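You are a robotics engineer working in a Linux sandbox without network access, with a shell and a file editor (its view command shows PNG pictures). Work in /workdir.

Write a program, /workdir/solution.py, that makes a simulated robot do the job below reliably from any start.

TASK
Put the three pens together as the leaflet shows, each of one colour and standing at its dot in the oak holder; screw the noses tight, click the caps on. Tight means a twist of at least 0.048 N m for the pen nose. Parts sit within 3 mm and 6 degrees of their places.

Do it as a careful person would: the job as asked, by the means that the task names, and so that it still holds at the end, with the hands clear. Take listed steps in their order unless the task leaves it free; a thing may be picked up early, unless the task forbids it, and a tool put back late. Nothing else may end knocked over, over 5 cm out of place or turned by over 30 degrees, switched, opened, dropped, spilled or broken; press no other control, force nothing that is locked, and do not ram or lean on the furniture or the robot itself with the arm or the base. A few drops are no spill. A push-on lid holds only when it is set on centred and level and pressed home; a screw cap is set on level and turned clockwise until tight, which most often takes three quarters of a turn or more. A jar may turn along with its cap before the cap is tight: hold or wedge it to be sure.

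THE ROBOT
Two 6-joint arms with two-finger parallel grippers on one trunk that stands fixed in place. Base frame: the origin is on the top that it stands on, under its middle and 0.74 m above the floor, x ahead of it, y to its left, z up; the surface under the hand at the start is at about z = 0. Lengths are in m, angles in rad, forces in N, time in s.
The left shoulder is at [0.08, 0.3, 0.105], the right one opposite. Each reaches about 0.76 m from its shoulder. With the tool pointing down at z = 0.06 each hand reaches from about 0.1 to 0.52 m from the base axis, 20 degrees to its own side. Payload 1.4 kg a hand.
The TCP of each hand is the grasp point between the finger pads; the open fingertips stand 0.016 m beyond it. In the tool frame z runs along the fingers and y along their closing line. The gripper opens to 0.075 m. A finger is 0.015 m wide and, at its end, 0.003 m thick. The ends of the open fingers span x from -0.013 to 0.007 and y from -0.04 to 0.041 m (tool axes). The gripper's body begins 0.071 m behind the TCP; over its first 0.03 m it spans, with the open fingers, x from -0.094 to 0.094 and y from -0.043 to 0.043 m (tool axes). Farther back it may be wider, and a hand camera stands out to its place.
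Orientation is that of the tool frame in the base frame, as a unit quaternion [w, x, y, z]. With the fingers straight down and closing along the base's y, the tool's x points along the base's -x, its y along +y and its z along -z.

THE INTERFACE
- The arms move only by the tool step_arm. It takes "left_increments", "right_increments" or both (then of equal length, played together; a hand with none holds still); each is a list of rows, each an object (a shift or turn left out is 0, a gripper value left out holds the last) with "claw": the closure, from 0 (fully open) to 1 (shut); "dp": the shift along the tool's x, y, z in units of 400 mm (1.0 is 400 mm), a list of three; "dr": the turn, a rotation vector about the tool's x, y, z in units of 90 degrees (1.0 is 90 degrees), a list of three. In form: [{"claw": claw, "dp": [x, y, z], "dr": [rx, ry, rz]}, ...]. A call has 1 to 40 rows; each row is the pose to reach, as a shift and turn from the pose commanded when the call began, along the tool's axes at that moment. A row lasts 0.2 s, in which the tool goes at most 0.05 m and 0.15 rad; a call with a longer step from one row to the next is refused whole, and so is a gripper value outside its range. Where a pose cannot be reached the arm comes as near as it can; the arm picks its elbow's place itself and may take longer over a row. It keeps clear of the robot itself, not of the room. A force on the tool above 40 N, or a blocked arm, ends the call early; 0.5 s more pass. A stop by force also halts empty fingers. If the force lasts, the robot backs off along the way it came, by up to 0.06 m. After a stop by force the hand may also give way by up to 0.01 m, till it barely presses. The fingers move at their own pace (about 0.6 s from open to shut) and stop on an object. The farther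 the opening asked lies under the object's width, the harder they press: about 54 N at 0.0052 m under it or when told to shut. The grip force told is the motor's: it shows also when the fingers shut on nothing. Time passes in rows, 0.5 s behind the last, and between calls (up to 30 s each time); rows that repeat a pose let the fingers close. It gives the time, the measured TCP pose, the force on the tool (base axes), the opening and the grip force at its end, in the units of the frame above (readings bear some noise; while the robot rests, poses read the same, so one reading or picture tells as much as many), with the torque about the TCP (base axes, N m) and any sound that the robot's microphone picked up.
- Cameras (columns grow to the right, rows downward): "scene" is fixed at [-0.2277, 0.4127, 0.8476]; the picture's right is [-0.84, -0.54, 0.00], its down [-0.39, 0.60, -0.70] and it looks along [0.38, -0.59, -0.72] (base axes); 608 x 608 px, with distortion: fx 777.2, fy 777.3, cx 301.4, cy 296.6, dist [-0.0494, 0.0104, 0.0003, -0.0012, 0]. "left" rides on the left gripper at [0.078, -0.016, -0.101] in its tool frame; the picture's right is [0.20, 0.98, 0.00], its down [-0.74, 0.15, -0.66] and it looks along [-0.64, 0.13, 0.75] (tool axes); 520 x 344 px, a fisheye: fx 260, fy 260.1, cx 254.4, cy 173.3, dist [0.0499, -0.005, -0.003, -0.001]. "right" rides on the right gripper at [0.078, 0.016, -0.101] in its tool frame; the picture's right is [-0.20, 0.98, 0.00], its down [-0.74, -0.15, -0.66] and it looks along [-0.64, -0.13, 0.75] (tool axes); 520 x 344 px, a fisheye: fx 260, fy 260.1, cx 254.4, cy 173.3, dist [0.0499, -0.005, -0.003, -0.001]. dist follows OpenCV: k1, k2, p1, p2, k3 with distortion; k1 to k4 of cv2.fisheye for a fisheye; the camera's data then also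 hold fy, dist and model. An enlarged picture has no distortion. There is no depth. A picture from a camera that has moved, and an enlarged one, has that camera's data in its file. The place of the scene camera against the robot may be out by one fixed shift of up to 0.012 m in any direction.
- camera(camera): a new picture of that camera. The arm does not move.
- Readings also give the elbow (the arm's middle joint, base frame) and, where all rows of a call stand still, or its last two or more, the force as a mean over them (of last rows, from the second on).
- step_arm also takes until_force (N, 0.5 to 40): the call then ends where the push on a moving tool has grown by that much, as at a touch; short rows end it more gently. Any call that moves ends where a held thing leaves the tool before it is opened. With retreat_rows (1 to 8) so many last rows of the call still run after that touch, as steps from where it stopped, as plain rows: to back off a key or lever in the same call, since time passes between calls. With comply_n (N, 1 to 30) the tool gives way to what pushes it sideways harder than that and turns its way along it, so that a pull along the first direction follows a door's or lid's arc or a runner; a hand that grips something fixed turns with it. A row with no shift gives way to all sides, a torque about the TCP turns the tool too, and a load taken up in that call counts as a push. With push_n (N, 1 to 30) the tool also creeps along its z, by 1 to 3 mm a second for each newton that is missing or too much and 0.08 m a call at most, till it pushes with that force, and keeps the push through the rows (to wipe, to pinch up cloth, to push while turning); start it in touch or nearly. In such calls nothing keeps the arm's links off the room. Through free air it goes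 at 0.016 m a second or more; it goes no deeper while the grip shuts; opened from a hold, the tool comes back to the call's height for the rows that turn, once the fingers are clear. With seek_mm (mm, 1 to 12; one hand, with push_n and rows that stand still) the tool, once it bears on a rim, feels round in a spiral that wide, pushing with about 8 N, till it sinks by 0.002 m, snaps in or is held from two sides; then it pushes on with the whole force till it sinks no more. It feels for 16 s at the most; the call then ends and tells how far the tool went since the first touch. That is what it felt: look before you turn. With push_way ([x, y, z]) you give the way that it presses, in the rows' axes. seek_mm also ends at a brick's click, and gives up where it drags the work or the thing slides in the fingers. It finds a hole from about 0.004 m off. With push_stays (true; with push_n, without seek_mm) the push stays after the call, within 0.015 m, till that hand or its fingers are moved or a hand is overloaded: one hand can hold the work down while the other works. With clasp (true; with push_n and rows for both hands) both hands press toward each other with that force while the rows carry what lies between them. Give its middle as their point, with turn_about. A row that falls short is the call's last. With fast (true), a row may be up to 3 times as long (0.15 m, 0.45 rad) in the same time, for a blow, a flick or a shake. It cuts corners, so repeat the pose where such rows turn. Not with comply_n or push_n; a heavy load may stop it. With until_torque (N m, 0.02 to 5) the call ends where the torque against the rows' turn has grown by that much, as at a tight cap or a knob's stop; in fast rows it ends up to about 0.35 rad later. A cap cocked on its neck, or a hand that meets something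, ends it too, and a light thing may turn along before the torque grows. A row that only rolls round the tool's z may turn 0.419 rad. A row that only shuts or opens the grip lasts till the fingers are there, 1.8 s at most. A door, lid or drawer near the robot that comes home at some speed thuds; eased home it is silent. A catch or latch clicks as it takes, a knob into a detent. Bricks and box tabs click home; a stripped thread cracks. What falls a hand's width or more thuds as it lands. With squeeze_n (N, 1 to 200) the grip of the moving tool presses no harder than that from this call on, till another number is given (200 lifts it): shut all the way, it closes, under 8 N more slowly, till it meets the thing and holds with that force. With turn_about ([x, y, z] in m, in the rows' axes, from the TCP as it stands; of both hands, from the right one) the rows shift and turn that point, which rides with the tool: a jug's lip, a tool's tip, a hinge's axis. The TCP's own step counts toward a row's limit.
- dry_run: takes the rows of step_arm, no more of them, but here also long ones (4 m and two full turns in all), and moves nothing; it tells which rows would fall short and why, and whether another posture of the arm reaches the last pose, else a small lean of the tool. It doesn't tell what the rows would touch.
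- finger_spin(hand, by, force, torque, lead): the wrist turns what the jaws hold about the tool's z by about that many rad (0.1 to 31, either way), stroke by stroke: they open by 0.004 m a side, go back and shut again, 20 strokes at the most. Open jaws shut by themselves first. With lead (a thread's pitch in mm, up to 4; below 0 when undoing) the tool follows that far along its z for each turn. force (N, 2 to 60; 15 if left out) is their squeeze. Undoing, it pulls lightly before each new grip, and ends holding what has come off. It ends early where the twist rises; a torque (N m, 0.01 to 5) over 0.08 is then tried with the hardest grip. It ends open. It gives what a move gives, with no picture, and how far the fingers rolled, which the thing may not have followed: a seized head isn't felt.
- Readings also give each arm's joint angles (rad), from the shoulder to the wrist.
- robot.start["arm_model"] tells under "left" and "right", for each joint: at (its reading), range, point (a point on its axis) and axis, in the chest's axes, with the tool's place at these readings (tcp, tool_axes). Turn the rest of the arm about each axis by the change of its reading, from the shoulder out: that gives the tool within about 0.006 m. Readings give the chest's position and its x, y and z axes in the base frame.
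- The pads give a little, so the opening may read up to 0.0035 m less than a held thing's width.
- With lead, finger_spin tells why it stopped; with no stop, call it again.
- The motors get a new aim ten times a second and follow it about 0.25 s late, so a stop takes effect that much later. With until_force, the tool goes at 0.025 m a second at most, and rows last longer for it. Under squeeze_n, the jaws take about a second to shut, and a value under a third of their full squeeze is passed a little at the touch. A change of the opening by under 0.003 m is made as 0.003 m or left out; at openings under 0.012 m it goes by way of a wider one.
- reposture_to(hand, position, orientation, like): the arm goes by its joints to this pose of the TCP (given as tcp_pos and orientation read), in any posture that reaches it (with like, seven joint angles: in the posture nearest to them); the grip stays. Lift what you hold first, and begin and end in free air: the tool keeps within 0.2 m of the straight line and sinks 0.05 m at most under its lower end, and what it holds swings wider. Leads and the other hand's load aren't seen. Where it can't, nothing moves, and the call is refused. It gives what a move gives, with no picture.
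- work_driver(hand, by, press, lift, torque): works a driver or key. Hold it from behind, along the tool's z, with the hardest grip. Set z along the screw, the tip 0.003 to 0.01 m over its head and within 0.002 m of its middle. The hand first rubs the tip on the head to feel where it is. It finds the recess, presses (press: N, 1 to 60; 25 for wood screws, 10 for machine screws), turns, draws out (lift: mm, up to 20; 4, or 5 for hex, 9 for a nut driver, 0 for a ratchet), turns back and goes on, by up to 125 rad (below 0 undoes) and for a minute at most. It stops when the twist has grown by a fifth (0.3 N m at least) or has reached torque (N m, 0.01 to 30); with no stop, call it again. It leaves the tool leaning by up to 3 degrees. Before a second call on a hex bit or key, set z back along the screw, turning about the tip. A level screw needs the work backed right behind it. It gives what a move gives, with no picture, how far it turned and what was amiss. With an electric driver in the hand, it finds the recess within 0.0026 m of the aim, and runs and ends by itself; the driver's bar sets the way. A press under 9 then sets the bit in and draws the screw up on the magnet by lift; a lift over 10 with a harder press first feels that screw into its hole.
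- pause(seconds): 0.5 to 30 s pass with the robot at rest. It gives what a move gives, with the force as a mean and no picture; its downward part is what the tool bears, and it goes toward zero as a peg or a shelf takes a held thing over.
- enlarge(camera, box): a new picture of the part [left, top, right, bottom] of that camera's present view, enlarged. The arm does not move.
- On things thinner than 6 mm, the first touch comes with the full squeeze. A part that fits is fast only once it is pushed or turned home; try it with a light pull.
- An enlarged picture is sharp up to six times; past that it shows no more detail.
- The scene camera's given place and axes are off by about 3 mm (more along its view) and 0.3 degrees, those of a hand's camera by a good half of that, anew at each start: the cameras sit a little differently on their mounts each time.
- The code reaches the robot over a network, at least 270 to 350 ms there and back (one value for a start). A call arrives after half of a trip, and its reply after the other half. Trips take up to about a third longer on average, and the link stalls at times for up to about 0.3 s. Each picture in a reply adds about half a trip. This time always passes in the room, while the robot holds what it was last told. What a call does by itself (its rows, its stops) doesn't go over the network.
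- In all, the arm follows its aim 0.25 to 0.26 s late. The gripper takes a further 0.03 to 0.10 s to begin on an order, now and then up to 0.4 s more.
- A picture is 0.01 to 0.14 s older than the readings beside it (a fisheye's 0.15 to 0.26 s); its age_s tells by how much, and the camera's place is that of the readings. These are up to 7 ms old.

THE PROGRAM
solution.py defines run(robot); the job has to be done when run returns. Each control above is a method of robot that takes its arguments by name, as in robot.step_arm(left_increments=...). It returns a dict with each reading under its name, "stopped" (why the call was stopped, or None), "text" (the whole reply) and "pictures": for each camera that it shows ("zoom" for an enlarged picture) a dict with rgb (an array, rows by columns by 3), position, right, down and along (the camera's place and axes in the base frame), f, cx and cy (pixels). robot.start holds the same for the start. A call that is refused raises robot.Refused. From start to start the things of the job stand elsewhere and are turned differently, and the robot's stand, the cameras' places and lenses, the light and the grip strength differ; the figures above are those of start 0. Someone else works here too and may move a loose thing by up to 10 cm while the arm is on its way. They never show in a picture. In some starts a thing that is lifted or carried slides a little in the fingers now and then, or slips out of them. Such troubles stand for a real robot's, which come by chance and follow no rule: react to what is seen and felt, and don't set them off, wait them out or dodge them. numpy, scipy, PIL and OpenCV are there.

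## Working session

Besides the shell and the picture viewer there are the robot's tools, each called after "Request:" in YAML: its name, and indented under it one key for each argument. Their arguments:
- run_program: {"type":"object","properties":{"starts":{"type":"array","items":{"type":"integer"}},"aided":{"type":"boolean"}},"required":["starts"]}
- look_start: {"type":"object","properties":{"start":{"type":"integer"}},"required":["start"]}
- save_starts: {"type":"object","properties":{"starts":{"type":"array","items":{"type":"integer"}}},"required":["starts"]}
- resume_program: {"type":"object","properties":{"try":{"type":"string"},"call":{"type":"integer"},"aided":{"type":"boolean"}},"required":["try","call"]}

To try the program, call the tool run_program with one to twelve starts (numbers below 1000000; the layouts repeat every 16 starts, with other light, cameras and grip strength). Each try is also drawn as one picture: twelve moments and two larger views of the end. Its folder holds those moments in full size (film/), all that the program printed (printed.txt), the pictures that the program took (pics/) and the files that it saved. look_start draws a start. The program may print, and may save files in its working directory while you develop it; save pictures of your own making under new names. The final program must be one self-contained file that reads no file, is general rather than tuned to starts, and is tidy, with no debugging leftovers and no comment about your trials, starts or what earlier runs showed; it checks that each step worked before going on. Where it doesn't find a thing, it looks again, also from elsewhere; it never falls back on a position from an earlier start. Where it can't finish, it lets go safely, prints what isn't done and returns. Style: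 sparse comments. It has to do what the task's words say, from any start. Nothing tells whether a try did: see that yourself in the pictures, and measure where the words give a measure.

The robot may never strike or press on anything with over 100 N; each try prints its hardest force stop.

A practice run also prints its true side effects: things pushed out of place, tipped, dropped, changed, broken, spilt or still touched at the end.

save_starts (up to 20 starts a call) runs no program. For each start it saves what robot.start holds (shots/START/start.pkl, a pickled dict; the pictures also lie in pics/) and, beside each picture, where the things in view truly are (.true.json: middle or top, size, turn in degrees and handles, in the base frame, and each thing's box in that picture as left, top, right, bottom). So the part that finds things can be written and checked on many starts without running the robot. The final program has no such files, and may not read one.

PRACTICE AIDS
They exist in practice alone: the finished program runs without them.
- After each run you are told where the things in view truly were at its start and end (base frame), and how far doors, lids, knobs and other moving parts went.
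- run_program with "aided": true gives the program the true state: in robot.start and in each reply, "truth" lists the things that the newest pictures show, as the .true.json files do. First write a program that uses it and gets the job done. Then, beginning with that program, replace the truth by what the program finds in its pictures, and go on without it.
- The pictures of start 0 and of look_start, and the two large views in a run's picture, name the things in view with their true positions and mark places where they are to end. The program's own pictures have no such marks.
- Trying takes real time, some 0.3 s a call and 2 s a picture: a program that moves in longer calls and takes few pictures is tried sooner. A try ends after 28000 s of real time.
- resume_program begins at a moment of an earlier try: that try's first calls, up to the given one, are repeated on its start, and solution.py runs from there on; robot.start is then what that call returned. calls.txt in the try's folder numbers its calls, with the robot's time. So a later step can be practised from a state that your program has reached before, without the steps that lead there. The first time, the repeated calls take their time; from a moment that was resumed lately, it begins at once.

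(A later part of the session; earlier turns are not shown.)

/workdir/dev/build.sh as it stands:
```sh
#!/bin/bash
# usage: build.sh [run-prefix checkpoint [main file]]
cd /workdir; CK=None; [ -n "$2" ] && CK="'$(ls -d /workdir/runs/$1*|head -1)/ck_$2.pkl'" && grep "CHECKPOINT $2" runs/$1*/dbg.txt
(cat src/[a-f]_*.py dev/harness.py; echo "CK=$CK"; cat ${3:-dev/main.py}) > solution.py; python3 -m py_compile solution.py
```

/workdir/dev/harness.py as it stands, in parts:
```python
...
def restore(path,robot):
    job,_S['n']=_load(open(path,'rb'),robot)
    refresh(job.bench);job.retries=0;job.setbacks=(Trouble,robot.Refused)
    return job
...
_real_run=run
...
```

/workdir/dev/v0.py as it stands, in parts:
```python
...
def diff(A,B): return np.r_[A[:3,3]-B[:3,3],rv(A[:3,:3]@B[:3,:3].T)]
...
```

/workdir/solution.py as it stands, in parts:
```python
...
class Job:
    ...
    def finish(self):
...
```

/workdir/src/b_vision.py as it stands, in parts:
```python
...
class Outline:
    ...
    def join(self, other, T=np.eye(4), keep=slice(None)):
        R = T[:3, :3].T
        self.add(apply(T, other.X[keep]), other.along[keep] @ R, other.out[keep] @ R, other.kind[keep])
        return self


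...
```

View /workdir/pics/ends.png

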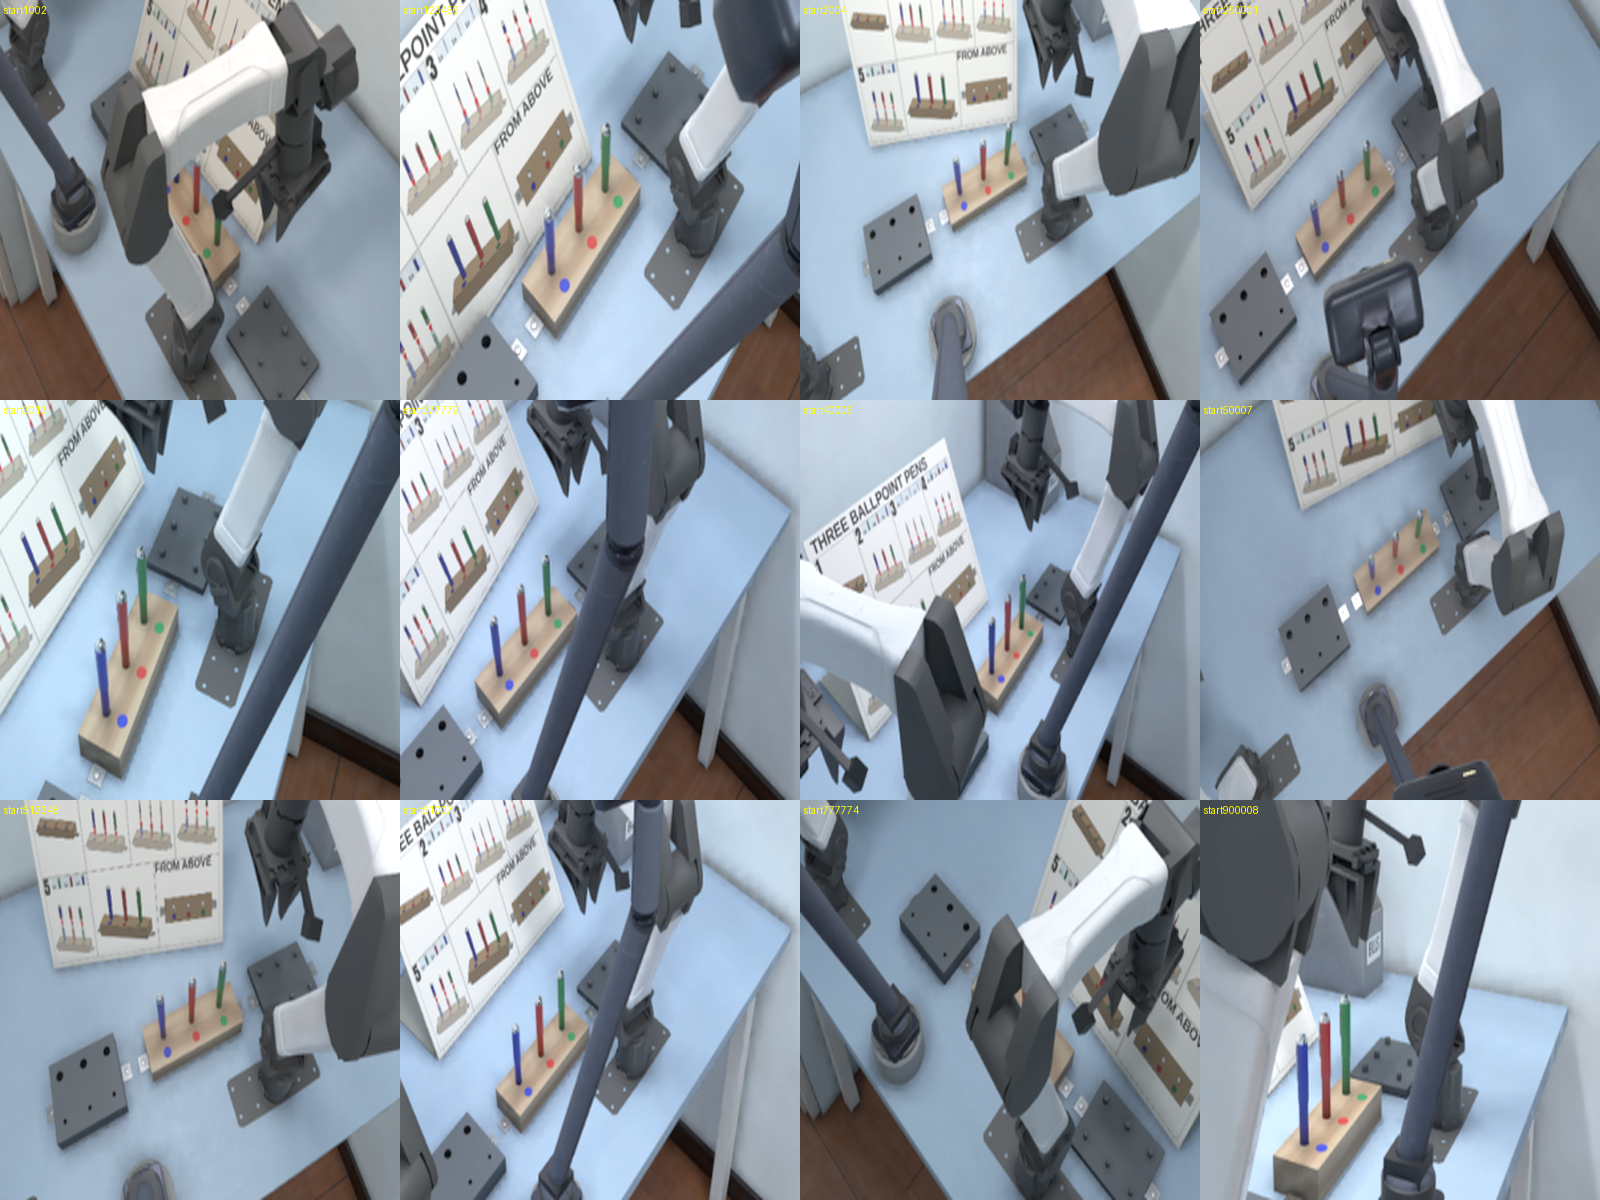

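```bash
cd /workdir && for r in 048_start26 051_start30 045_start1 045_start10 045_start9; do echo == $r; grep -n -i -B3 -A2 'STOP' runs/$r/dbg.txt | cut -c1-260 | head -14; done
python3 - <<'EOF'
import re
for r in ['056_start60','057_start512348']:
    L=[l.split() for l in open('/workdir/runs/'+r+'/calls.txt')]
    s=''.join({'step_arm':'s','dry_run':'d','camera':'c','enlarge':'e','reposture_to':'R'}.get(l[3],'?') for l in L if len(l)>3)
    print(r,set(len(l) for l in L)); 
    for i in range(0,len(s),100): print(i+1,s[i:i+100])
EOF
```

```text
== 048_start26
294-309|462|   hold [-0.25 -0.22  1.22] [-19.18   0.29 -54.  ] rise 0.161
295-309|462| align red refill 0 [-0.14 -0.74  0.46] tilt [-0.73 -0.18]
296-310|467| lower 0.076 [0.86 0.74 4.94] F [-1.5  1.7 10.5]
297:311|474|   <step_arm> ['the right tool went since the first touch: [0.0013, 0.0, -0.0573]', 'stopped in row 3 (right hand): it sank and bears again, or is held from two sides; the commanded pose is now t']
298-313|475|   look right holder False 0.853 162 [ 0.64  0.2  -0.13 -0.06 -0.15 -0.1 ]
299-313|475| seek [  1.36   0.33 -47.63] 0.024
== 051_start30
686-913|1592| stroke 0.333 press 13.6 twist 0.11 gain 0.11 depth 0.018 0.0
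687-916|1599|   look right holder False 0.979 93 [ 0.54  0.15 -0.01  0.08 -0.15 -0.05]
688-917|1602|     settled 1 [-0.35 -0.56 -0.4 ]
689:918|1603|   <step_arm> ['stopped in row 1 (right hand): the force on the tool passed its limit at 40 N (the readings are from after the']
690-919|1609|    felt [16.9] [0.09] 28.134
691-920|1610| stroke 0.667 press 16.9 twist 0.09 gain 0.09 depth 0.022 0.0
== 045_start1
107-123|199| align red barrel 0 [-0.2  -0.58  0.71] tilt [ 0.28 -0.3 ]
108-123|199|       T barrel 192 -161 z36 y-90 t0
109-124|203| lower 0.028 [-1.25 -0.58  6.28] F [ 0.3 -0.9 12.8]
110:125|207|   <step_arm> ['the right tool went since the first touch: [0.0005, 0.0011, -0.0279]', 'stopped in row 3 (right hand): it sank and bears again, or is held from two sides; the commanded pose is now t']
111-127|208|   look right holder False 0.842 187 [ 0.71 -0.38 -0.09 -0.03 -0.02 -0.17]
112-127|208| seek [  0.28   0.13 -27.18] 0.007
== 045_start10
155-164|255| align blue barrel 0 [-0.04 -0.52  0.41] tilt [ 0.24 -0.22]
156-164|255|       T barrel 191 -96 z36 y-90 t1
157-165|260| lower 0.028 [-0.71 -1.3   6.1 ] F [ 0.4  3.2 10.6]
158:166|263|   <step_arm> ['the right tool went since the first touch: [0.0014, 0.0013, -0.0278]', 'stopped in row 3 (right hand): it sank and bears again, or is held from two sides; the commanded pose is now t']
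159-168|264|   look right holder False 0.85 175 [ 1.24 -0.05 -0.33  0.05 -0.02 -0.16]
160-168|264| seek [  1.6    0.12 -27.38] 0.007
== 045_start9
439-424|660|       T barrel 192 -225 z6 y130 t2 | refill 191 -225 z10 y171 t3 | nose 190 -225 z73 y-140 t2
440-427|668|   look right holder False 1.0 119 [-0.01 -0.01  0.11  0.03 -0.03 -0.05]
441-427|668|     settled 0 [-0.01 -0.11  0.09]
442:431|678|   <step_arm> ['stopped in row 5 (right hand): the force on the tool passed its limit at 40 N (the readings are from after the']
443-434|682|   look right holder False 0.983 115 [ 0.21 -0.24  0.14 -0.07 -0.09 -0.03]
444-435|685|     settled 1 [ 0.17 -0.09 -1.06]
056_start60 {4}
1 sdscdscdscdscddscscsscsscscsddscddscsscecesssscecesssRsscedsddscscscscsscsddscddscscecesscecescecess
101 sRsscedsddscscsscscsscsddscddscscecesscecescecesssRsscedsddscscssscsscsscsddscddscscecessscecesssRss
201 cedsddscscsscsscsscsddscddscscecesscecesssRsscedsddscscscscscsddscddscscecescecesssRssceddscscscsscs
301 scsddscddscsssscecescecessssssscecescecesscecessssssscecesssssssssscecessssssssscecesssssssssscecess
401 ssscecesscecessddddddddsRsscsssRsscssRsscsssssssssRsscsssssssssRsscsssssssssRsscssRsscssRsscssRsscss
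501 RsscssRsscssRsscsssssssssRsscsssssssssRRsscedddddddddddddddddddscscscscscsddscddscscecessscecesceces
601 scecesscecessscecesssssssssscecessscecessddddddddsRsscsssRsscssRsscssssssssssRsscsssssssssRsscssssss
701 sssRsscssRsscssRsscssRsscssRsscssRsscsssRsscsssssssssRsscsssssssssRsscssssssssssRRssceddscscscscscsd
801 dscddscsscecescecesscecesscecesssscecessscecessscecessddddddddsRsscssRsscsssRsscsssssssssRsscsssssss
901 ssRsscsssssssssRsscssRsscsssRsscssRsscssRsscssRsscssRsscsssssssssRsscsssssssssRsscsssssssssRRssceddd
1001 scscscscscsddscddscsscecesssRsscedddddddscscscscscsddscddscsscecesssRsscedddscscscscsscsddscddscssce
1101 cescecesssRssceRsdsds
057_start512348 {4}
1 sdscdscdscdscddscscssscscsssscsddscddscsscecesssscecesssRsscedsddscscsscscssssscsddscddscscecessscec
101 essscecesssRsscedsddscscsscscssscsddscddscscecescecesssRsscedsddscscscssssscscsddscddscscecesscecesc
201 ecesssRsscedsddscscsscsscssssscsddscddscscecesscecescecesssRsscedsddscscscscssssscsddscddscscecessce
301 cesscecesssRssceddscscscscsscsddscsddscsscecessssscecescecessdddddddddsRsscsssRsscsssRsscsssssssssRs
401 scsssssssssRsscsssssssssRsscssRsscssRsscssRsscssRsscssRsscssRsscsssssssssRsscsssssssssRsscsssssssssR
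501 RssceddddddddddddddddddddscscscscscsddscddscscecescecesssscecesssssscecesscecessddddddddsRsscsssRssc
601 ssRsscsssssssssRsscsssssssssRsscsssssssssRsscssRsscssRsscssRsscssRsscssRsscssRsscsssssssssRsscssssss
701 sssRsscsssssssssRRssceddscscscscscsddscddscscecescecessscecesscecesscecessddddddddsRsscsssRsscssRssc
801 sssssssssRsscssssssssssRsscsssssssssRsscssRsscssRsscssRsscssRsscssRsscssRsscsssssssssRsscssssssssssR
901 sscsssssssssRsscsssssssssRRsscedddscscscscscsddscddscsscecesssRsscedddddddscscscscscsddscddscscecesc
1001 ecesssRsscedddscscscscscsddscddscsscecescecesssRssceRssdsds
```

```bash
cd /workdir && cat > dev/main_light.py <<'EOF'
KEEP=OVERLAYS=False
def devrun(robot):
    if not CK: return _real_run(robot)
    job=restore(CK,robot);_S['job']=job
    job.finish()
EOF
dev/build.sh "" "" dev/main_light.py; tail -7 solution.py; sed -n 680,692p runs/051_start30/dbg.txt | cut -c1-250; python3 - <<'EOF'
import pickle
L=pickle.load(open('/workdir/runs/051_start30/log.pkl','rb'))
for n,name,k,r in L:
    if 915<=n<=920 and name=='step_arm': print(n,name,{a:b for a,b in k.items() if 'incr' not in a},len(k['right_increments']),r['right_wrist_force'],r['right_finger_gap'],r['right_tcp_pos'],r['stopped'])
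    if n==918: print(r['text'])
EOF
```

```text
KEEP=OVERLAYS=True
CK=None
KEEP=OVERLAYS=False
def devrun(robot):
    if not CK: return _real_run(robot)
    job=restore(CK,robot);_S['job']=job
    job.finish()
896|1567| CHECKPOINT on_blue call 896
904|1567| range [-28.26  91.75]
905|1573|    felt [11.8] [0.03] 22.82
909|1581|   look right holder True 0.961 98 [ 0.52 -2.09  0.02 -0.03 -0.14 -0.4 ]
910|1583|     settled 1 [ 0.12 -0.72  0.  ]
912|1591|    felt [13.6] [0.11] 19.467
913|1592| stroke 0.333 press 13.6 twist 0.11 gain 0.11 depth 0.018 0.0
916|1599|   look right holder False 0.979 93 [ 0.54  0.15 -0.01  0.08 -0.15 -0.05]
917|1602|     settled 1 [-0.35 -0.56 -0.4 ]
918|1603|   <step_arm> ['stopped in row 1 (right hand): the force on the tool passed its limit at 40 N (the readings are from after the']
919|1609|    felt [16.9] [0.09] 28.134
920|1610| stroke 0.667 press 16.9 twist 0.09 gain 0.09 depth 0.022 0.0
923|1617|   look right holder False 0.989 92 [ 0.08 -0.1  -0.12 -0.06 -0.   -0.  ]
915 step_arm {} 21 [2.3, 3.1, 0.8] 0.03 [0.1888, -0.0818, 0.0957] None
917 step_arm {} 6 [1.0, 4.2, 1.8] 0.03 [0.1868, -0.0815, 0.0958] None
918 step_arm {'squeeze_n': 54} 3 [0.8, 1.1, 0.2] 0.0109 [0.1872, -0.0817, 0.0979] stopped in row 1 (right hand): the force on the tool passed its limit at 40 N (the readings are from after the stop); the commanded pose is now the measured one
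clock: 1602.7
left_tcp_pos: [0.2216, 0.106, 0.1537]
left_orientation: [0.249, 0.703, 0.613, -0.26]
left_wrist_force: [-1.0, -0.2, -0.3]
left_mean force: [-1.41, -0.14, -0.3]
left_ft_torque: [0.02, 0.01, 0.01]
left_finger_gap: 0.075
left_finger_force: 0.0
left_joint angles: [0.606, -0.384, 0.0, 2.098, 1.007, 0.948, -0.963]
left_elbow: [-0.005, 0.345, 0.3499]
right_tcp_pos: [0.1872, -0.0817, 0.0979]
right_orientation: [-0.028, 0.716, -0.697, -0.01]
right_wrist_force: [0.8, 1.1, 0.2]
right_mean force: [0.72, 4.53, 3.41]
right_ft_torque: [0.0, -0.05, 0.0]
right_finger_gap: 0.0109
right_finger_force: 57.0
right_joint angles: [1.122, 0.023, 0.0, 1.902, 1.157, 1.569, -0.476]
right_elbow: [0.0711, -0.2759, 0.3691]
right joints allow a turn about the tool's z of: [2.618, -1.571]
chest position: [0.0001, -0.0001, 0.1051]
chest axes: [[1.0, 0.0, 0.0], [0.0, 1.0, 0.0], [0.0, 0.0, 1.0]]
stops so far: 1, the hardest at 40 N
stopped in row 1 (right hand): the force on the tool passed its limit at 40 N (the readings are from after the stop); the commanded pose is now the measured one
919 step_arm {} 29 [1.3, -1.2, 16.9] 0.0109 [0.1878, -0.0838, 0.0958] None
```

Request:
run_program:
  starts: [60,512348,76,92,108,124]

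```text
start 60: the program ran to its end; ended at 1868 s after 1095 calls; force stops 0; side effects: none; picture: runs/058_start60/film.png
truly, at the start (base frame, m): pen barrel middle [0.217, 0.075, 0.043], turned -90.0 degrees; pen refill middle [0.153, 0.025, 0.057], turned -90.0 degrees; pen barrel middle [0.217, 0.025, 0.043], turned -90.0 degrees; pen refill middle [0.153, 0.075, 0.057], turned -90.0 degrees; pen barrel middle [0.217, 0.125, 0.043], turned -90.0 degrees; pen refill middle [0.153, 0.125, 0.057], turned -90.0 degrees; pen nose middle [0.153, -0.445, 0.03], turned -90.0 degrees; pen cap middle [0.218, -0.395, 0.042], turned -90.0 degrees; pen nose middle [0.153, -0.345, 0.03], turned -90.0 degrees; pen cap middle [0.218, -0.345, 0.042], turned -90.0 degrees; pen nose middle [0.153, -0.395, 0.03], turned -90.0 degrees; pen cap middle [0.218, -0.445, 0.042], turned -90.0 degrees; magazine file middle [0.475, -0.68, 0.155], turned -92.0 degrees; leaflet middle [0.454, -0.112, 0.133], turned -104.0 degrees
truly, at the end (base frame, m): pen barrel middle [0.193, -0.094, 0.044], turned 75.0 degrees; pen barrel middle [0.193, -0.16, 0.044], turned 83.0 degrees; pen barrel middle [0.193, -0.225, 0.044], turned 23.0 degrees; pen nose middle [0.193, -0.094, 0.09], turned -180.0 degrees; pen cap middle [0.194, -0.094, 0.105], turned -90.0 degrees; pen nose middle [0.193, -0.16, 0.09], turned 166.0 degrees; pen cap middle [0.194, -0.16, 0.105], turned -90.0 degrees; pen nose middle [0.193, -0.225, 0.09], turned -91.0 degrees; pen cap middle [0.194, -0.225, 0.105], turned -90.0 degrees; leaflet middle [0.454, -0.112, 0.133], turned -104.0 degrees
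All three pens are assembled.

start 512348: the program ran to its end; ended at 1927 s after 1100 calls; force stops 0; side effects: none; picture: runs/058_start512348/film.png
truly, at the start (base frame, m): pen barrel middle [0.217, 0.075, 0.043], turned -90.0 degrees; pen refill middle [0.153, 0.025, 0.057], turned -90.0 degrees; pen barrel middle [0.217, 0.025, 0.043], turned -90.0 degrees; pen refill middle [0.153, 0.075, 0.057], turned -90.0 degrees; pen barrel middle [0.217, 0.125, 0.043], turned -90.0 degrees; pen refill middle [0.153, 0.125, 0.057], turned -90.0 degrees; pen nose middle [0.153, -0.445, 0.03], turned -90.0 degrees; pen cap middle [0.218, -0.395, 0.042], turned -90.0 degrees; pen nose middle [0.153, -0.345, 0.03], turned -90.0 degrees; pen cap middle [0.218, -0.345, 0.042], turned -90.0 degrees; pen nose middle [0.153, -0.395, 0.03], turned -90.0 degrees; pen cap middle [0.218, -0.445, 0.042], turned -90.0 degrees; magazine file middle [0.475, -0.68, 0.155], turned -92.0 degrees; leaflet middle [0.454, -0.112, 0.133], turned -104.0 degrees
truly, at the end (base frame, m): pen barrel middle [0.193, -0.095, 0.044], turned 68.0 degrees; pen barrel middle [0.193, -0.16, 0.044], turned 44.0 degrees; pen barrel middle [0.193, -0.225, 0.044], turned 28.0 degrees; pen nose middle [0.193, -0.095, 0.09], turned 177.0 degrees; pen cap middle [0.194, -0.095, 0.105], turned -90.0 degrees; pen nose middle [0.193, -0.16, 0.09], turned 134.0 degrees; pen cap middle [0.194, -0.16, 0.105], turned -90.0 degrees; pen nose middle [0.193, -0.225, 0.09], turned -96.0 degrees; pen cap middle [0.194, -0.225, 0.105], turned -90.0 degrees; leaflet middle [0.454, -0.112, 0.133], turned -104.0 degrees
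All three pens are assembled.

start 76: the program ran to its end; ended at 2008 s after 1127 calls; force stops 0; side effects: none; picture: runs/058_start76/film.png
truly, at the start (base frame, m): pen barrel middle [0.217, 0.075, 0.043], turned -90.0 degrees; pen refill middle [0.153, 0.025, 0.057], turned -90.0 degrees; pen barrel middle [0.217, 0.025, 0.043], turned -90.0 degrees; pen refill middle [0.153, 0.075, 0.057], turned -90.0 degrees; pen barrel middle [0.217, 0.125, 0.043], turned -90.0 degrees; pen refill middle [0.153, 0.125, 0.057], turned -90.0 degrees; pen nose middle [0.153, -0.445, 0.03], turned -90.0 degrees; pen cap middle [0.218, -0.395, 0.042], turned -90.0 degrees; pen nose middle [0.153, -0.345, 0.03], turned -90.0 degrees; pen cap middle [0.218, -0.345, 0.042], turned -90.0 degrees; pen nose middle [0.153, -0.395, 0.03], turned -90.0 degrees; pen cap middle [0.218, -0.445, 0.042], turned -90.0 degrees; magazine file middle [0.475, -0.68, 0.155], turned -92.0 degrees; leaflet middle [0.453, -0.112, 0.133], turned -104.0 degrees
truly, at the end (base frame, m): pen barrel middle [0.193, -0.095, 0.044], turned -180.0 degrees; pen barrel middle [0.193, -0.16, 0.044], turned 175.0 degrees; pen barrel middle [0.193, -0.225, 0.044], turned 111.0 degrees; pen nose middle [0.193, -0.095, 0.09], turned -92.0 degrees; pen cap middle [0.194, -0.095, 0.105], turned -90.0 degrees; pen nose middle [0.193, -0.16, 0.09], turned -95.0 degrees; pen cap middle [0.194, -0.16, 0.105], turned -90.0 degrees; pen nose middle [0.193, -0.225, 0.09], turned -16.0 degrees; pen cap middle [0.194, -0.225, 0.105], turned -90.0 degrees; leaflet middle [0.453, -0.112, 0.133], turned -104.0 degrees
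All three pens are assembled.

start 92: the program ran to its end; ended at 1771 s after 1009 calls; force stops 0; side effects: none; picture: runs/058_start92/film.png
truly, at the start (base frame, m): pen barrel middle [0.217, 0.075, 0.043], turned -90.0 degrees; pen refill middle [0.153, 0.025, 0.057], turned -90.0 degrees; pen barrel middle [0.217, 0.025, 0.043], turned -90.0 degrees; pen refill middle [0.153, 0.075, 0.057], turned -90.0 degrees; pen barrel middle [0.217, 0.125, 0.043], turned -90.0 degrees; pen refill middle [0.153, 0.125, 0.057], turned -90.0 degrees; pen nose middle [0.153, -0.445, 0.03], turned -90.0 degrees; pen cap middle [0.218, -0.395, 0.042], turned -90.0 degrees; pen nose middle [0.153, -0.345, 0.03], turned -90.0 degrees; pen cap middle [0.218, -0.345, 0.042], turned -90.0 degrees; pen nose middle [0.153, -0.395, 0.03], turned -90.0 degrees; pen cap middle [0.218, -0.445, 0.042], turned -90.0 degrees; magazine file middle [0.475, -0.68, 0.155], turned -92.0 degrees; leaflet middle [0.444, -0.11, 0.133], turned -105.0 degrees
truly, at the end (base frame, m): pen barrel middle [0.193, -0.095, 0.044], turned 158.0 degrees; pen barrel middle [0.193, -0.16, 0.044], turned -179.0 degrees; pen barrel middle [0.193, -0.225, 0.044], turned 106.0 degrees; pen nose middle [0.193, -0.095, 0.09], turned -83.0 degrees; pen cap middle [0.194, -0.095, 0.105], turned -90.0 degrees; pen nose middle [0.193, -0.16, 0.09], turned -88.0 degrees; pen cap middle [0.194, -0.16, 0.105], turned -89.0 degrees; pen nose middle [0.193, -0.225, 0.09], turned -23.0 degrees; pen cap middle [0.194, -0.225, 0.105], turned -90.0 degrees; leaflet middle [0.444, -0.11, 0.133], turned -105.0 degrees
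All three pens are assembled.

start 108: the program ran to its end; ended at 1919 s after 1054 calls; force stops 0; side effects: none; picture: runs/058_start108/film.png
truly, at the start (base frame, m): pen barrel middle [0.217, 0.075, 0.043], turned -90.0 degrees; pen refill middle [0.153, 0.025, 0.057], turned -90.0 degrees; pen barrel middle [0.217, 0.025, 0.043], turned -90.0 degrees; pen refill middle [0.153, 0.075, 0.057], turned -90.0 degrees; pen barrel middle [0.217, 0.125, 0.043], turned -90.0 degrees; pen refill middle [0.153, 0.125, 0.057], turned -90.0 degrees; pen nose middle [0.153, -0.445, 0.03], turned -90.0 degrees; pen cap middle [0.218, -0.395, 0.042], turned -90.0 degrees; pen nose middle [0.153, -0.345, 0.03], turned -90.0 degrees; pen cap middle [0.218, -0.345, 0.042], turned -90.0 degrees; pen nose middle [0.153, -0.395, 0.03], turned -90.0 degrees; pen cap middle [0.218, -0.445, 0.042], turned -90.0 degrees; magazine file middle [0.475, -0.68, 0.155], turned -92.0 degrees; leaflet middle [0.453, -0.112, 0.133], turned -104.0 degrees
truly, at the end (base frame, m): pen barrel middle [0.193, -0.095, 0.044], turned 109.0 degrees; pen barrel middle [0.193, -0.16, 0.044], turned -160.0 degrees; pen barrel middle [0.194, -0.225, 0.044], turned 109.0 degrees; pen nose middle [0.193, -0.095, 0.09], turned -141.0 degrees; pen cap middle [0.194, -0.095, 0.105], turned -90.0 degrees; pen nose middle [0.193, -0.16, 0.09], turned -70.0 degrees; pen cap middle [0.194, -0.16, 0.105], turned -90.0 degrees; pen nose middle [0.194, -0.225, 0.09], turned -19.0 degrees; pen cap middle [0.194, -0.225, 0.105], turned -90.0 degrees; leaflet middle [0.453, -0.112, 0.133], turned -104.0 degrees
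All three pens are assembled.

start 124: the program ran to its end; ended at 1870 s after 1065 calls; force stops 0; side effects: none; picture: runs/058_start124/film.png
truly, at the start (base frame, m): pen barrel middle [0.217, 0.075, 0.043], turned -90.0 degrees; pen refill middle [0.153, 0.025, 0.057], turned -90.0 degrees; pen barrel middle [0.217, 0.025, 0.043], turned -90.0 degrees; pen refill middle [0.153, 0.075, 0.057], turned -90.0 degrees; pen barrel middle [0.217, 0.125, 0.043], turned -90.0 degrees; pen refill middle [0.153, 0.125, 0.057], turned -90.0 degrees; pen nose middle [0.153, -0.445, 0.03], turned -90.0 degrees; pen cap middle [0.218, -0.395, 0.042], turned -90.0 degrees; pen nose middle [0.153, -0.345, 0.03], turned -90.0 degrees; pen cap middle [0.218, -0.345, 0.042], turned -90.0 degrees; pen nose middle [0.153, -0.395, 0.03], turned -90.0 degrees; pen cap middle [0.218, -0.445, 0.042], turned -90.0 degrees; magazine file middle [0.475, -0.68, 0.155], turned -92.0 degrees; leaflet middle [0.454, -0.112, 0.133], turned -104.0 degrees
truly, at the end (base frame, m): pen barrel middle [0.193, -0.094, 0.044], turned 163.0 degrees; pen barrel middle [0.193, -0.16, 0.044], turned -176.0 degrees; pen barrel middle [0.193, -0.224, 0.044], turned 72.0 degrees; pen nose middle [0.193, -0.094, 0.09], turned -87.0 degrees; pen cap middle [0.194, -0.094, 0.105], turned -89.0 degrees; pen nose middle [0.193, -0.16, 0.09], turned -84.0 degrees; pen cap middle [0.194, -0.16, 0.105], turned -89.0 degrees; pen nose middle [0.193, -0.224, 0.09], turned -56.0 degrees; pen cap middle [0.194, -0.224, 0.105], turned -90.0 degrees; leaflet middle [0.454, -0.112, 0.133], turned -104.0 degrees
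All three pens are assembled.
```

```bash
cd /workdir && python3 - <<'EOF'
import re,pickle,numpy as np
for r in ['056_start60','057_start512348','058_start60']:
    L=[l.split() for l in open('/workdir/runs/'+r+'/calls.txt')]
    t=np.array([float(l[1]) for l in L]); d=np.diff(np.r_[0,t])
    print(r,[(i+1,round(float(d[i]),1),L[i-1][3][0]+'_'+L[i+1][3][0]) for i in range(len(L)-1) if L[i][3]=='step_arm' and d[i]<1.45 and L[i-1][3]!='reposture_to'])
L=pickle.load(open('runs/058_start60/log.pkl','rb'))
c=[r['clock'] for n,name,k,r in L if 'clock' in r]
last=0;out=[]
for n,name,k,r in L:
    if 'clock' in r:
        if 'squeeze_n' in k: out.append((n,round(r['clock']-last,1)))
        last=r['clock']
print(out)
EOF
```

```text
056_start60 [(656, 1.1, 's_s')]
057_start512348 [(853, 1.3, 'c_s')]
058_start60 [(42, 1.4, 's_c')]
[(30, 2.1), (101, 1.6), (158, 1.6), (204, 1.5), (253, 1.6), (296, 1.6), (342, 1.6), (434, 2.0), (440, 2.0), (446, 2.0), (459, 2.1), (472, 2.0), (485, 2.0), (491, 2.0), (497, 2.0), (503, 2.0), (509, 2.0), (515, 2.0), (521, 2.1), (534, 2.0), (578, 1.6), (632, 1.6), (639, 1.5), (645, 2.0), (658, 2.0), (671, 2.0), (684, 2.1), (691, 1.6), (697, 2.1), (703, 2.0), (709, 2.0), (715, 2.1), (721, 2.0), (735, 1.7), (748, 2.0), (774, 1.6), (835, 1.6), (842, 1.6), (848, 2.1), (861, 2.0), (874, 2.0), (887, 2.1), (893, 2.1), (899, 2.0), (905, 2.0), (911, 2.0), (917, 2.1), (923, 2.0), (936, 2.0), (949, 2.1), (975, 2.2), (1020, 2.2), (1061, 2.0)]
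```

```bash
cd /workdir && cat > solution.py <<'EOF'
def run(robot):
    print("\n".join(l for l in robot.start["text"].split("\n") if l.startswith(("clock", "right_tcp", "right_finger", "right_wrist", "stop"))))
EOF
```

```text
(no output)
```

Request:
resume_program:
  try: "056_start60"
  call: 656

```text
start 60: the program ran to its end; ended at 1025 s after 0 calls; force stops 1, the hardest at 40 N; side effects: pn nose red is still touched; picture: runs/059_start60/film.png
truly, at the start (base frame, m): pen barrel middle [0.217, 0.075, 0.043], turned -90.0 degrees; pen refill middle [0.153, 0.025, 0.057], turned -90.0 degrees; pen barrel middle [0.217, 0.025, 0.043], turned -90.0 degrees; pen refill middle [0.153, 0.075, 0.057], turned -90.0 degrees; pen barrel middle [0.217, 0.125, 0.043], turned -90.0 degrees; pen refill middle [0.153, 0.125, 0.057], turned -90.0 degrees; pen nose middle [0.153, -0.445, 0.03], turned -90.0 degrees; pen cap middle [0.218, -0.395, 0.042], turned -90.0 degrees; pen nose middle [0.153, -0.345, 0.03], turned -90.0 degrees; pen cap middle [0.218, -0.345, 0.042], turned -90.0 degrees; pen nose middle [0.153, -0.395, 0.03], turned -90.0 degrees; pen cap middle [0.218, -0.445, 0.042], turned -90.0 degrees; magazine file middle [0.475, -0.68, 0.155], turned -92.0 degrees; leaflet middle [0.454, -0.112, 0.133], turned -104.0 degrees
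truly, at the end (base frame, m): pen barrel middle [0.193, -0.095, 0.044], turned -90.0 degrees; pen refill middle [0.193, -0.095, 0.062], turned -110.0 degrees; pen barrel middle [0.193, -0.16, 0.044], turned -114.0 degrees; pen barrel middle [0.193, -0.225, 0.044], turned 16.0 degrees; pen refill middle [0.193, -0.225, 0.062], turned 43.0 degrees; pen nose middle [0.153, -0.445, 0.03], turned -90.0 degrees; pen cap middle [0.218, -0.395, 0.042], turned -90.0 degrees; pen nose middle [0.193, -0.16, 0.093], turned -58.0 degrees; pen cap middle [0.218, -0.345, 0.042], turned -90.0 degrees; pen nose middle [0.193, -0.225, 0.09], turned -78.0 degrees; pen cap middle [0.218, -0.445, 0.042], turned -90.0 degrees; leaflet middle [0.454, -0.112, 0.133], turned -104.0 degrees
clock: 1025.1
right_tcp_pos: [0.1959, -0.1646, 0.0947]
right_wrist_force: [-0.9, 0.0, 0.9]
right_finger_gap: 0.0109
right_finger_force: 56.9
stops so far: 1, the hardest at 40 N
stopped in row 1 (right hand): the force on the tool passed its limit at 40 N (the readings are from after the stop); the commanded pose is now the measured one
```

Request:
resume_program:
  try: "057_start512348"
  call: 853

```text
start 512348: the program ran to its end; ended at 1502 s after 0 calls; force stops 1, the hardest at 40 N; side effects: pn nose blue is still touched; picture: runs/060_start512348/film.png
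truly, at the start (base frame, m): pen barrel middle [0.217, 0.075, 0.043], turned -90.0 degrees; pen refill middle [0.153, 0.025, 0.057], turned -90.0 degrees; pen barrel middle [0.217, 0.025, 0.043], turned -90.0 degrees; pen refill middle [0.153, 0.075, 0.057], turned -90.0 degrees; pen barrel middle [0.217, 0.125, 0.043], turned -90.0 degrees; pen refill middle [0.153, 0.125, 0.057], turned -90.0 degrees; pen nose middle [0.153, -0.445, 0.03], turned -90.0 degrees; pen cap middle [0.218, -0.395, 0.042], turned -90.0 degrees; pen nose middle [0.153, -0.345, 0.03], turned -90.0 degrees; pen cap middle [0.218, -0.345, 0.042], turned -90.0 degrees; pen nose middle [0.153, -0.395, 0.03], turned -90.0 degrees; pen cap middle [0.218, -0.445, 0.042], turned -90.0 degrees; magazine file middle [0.475, -0.68, 0.155], turned -92.0 degrees; leaflet middle [0.454, -0.112, 0.133], turned -104.0 degrees
truly, at the end (base frame, m): pen barrel middle [0.193, -0.095, 0.045], turned -127.0 degrees; pen barrel middle [0.193, -0.16, 0.044], turned 65.0 degrees; pen refill middle [0.193, -0.16, 0.062], turned 0.0 degrees; pen barrel middle [0.193, -0.225, 0.044], turned -68.0 degrees; pen nose middle [0.192, -0.096, 0.092], turned -153.0 degrees; pen cap middle [0.218, -0.395, 0.042], turned -90.0 degrees; pen nose middle [0.193, -0.16, 0.09], turned 154.0 degrees; pen cap middle [0.218, -0.345, 0.042], turned -90.0 degrees; pen nose middle [0.193, -0.225, 0.09], turned 166.0 degrees; leaflet middle [0.454, -0.112, 0.133], turned -104.0 degrees
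clock: 1502.2
right_tcp_pos: [0.1966, -0.1008, 0.0937]
right_wrist_force: [0.2, -1.6, -0.4]
right_finger_gap: 0.0107
right_finger_force: 57.2
stops so far: 1, the hardest at 40 N
stopped in row 1 (right hand): the force on the tool passed its limit at 40 N (the readings are from after the stop); the commanded pose is now the measured one
```

```bash
cd /workdir && cp bak/final_056.py solution.py && md5sum solution.py
```

```text
4ed5b01a290e8cac158ebc90af2b9e51  solution.py
```

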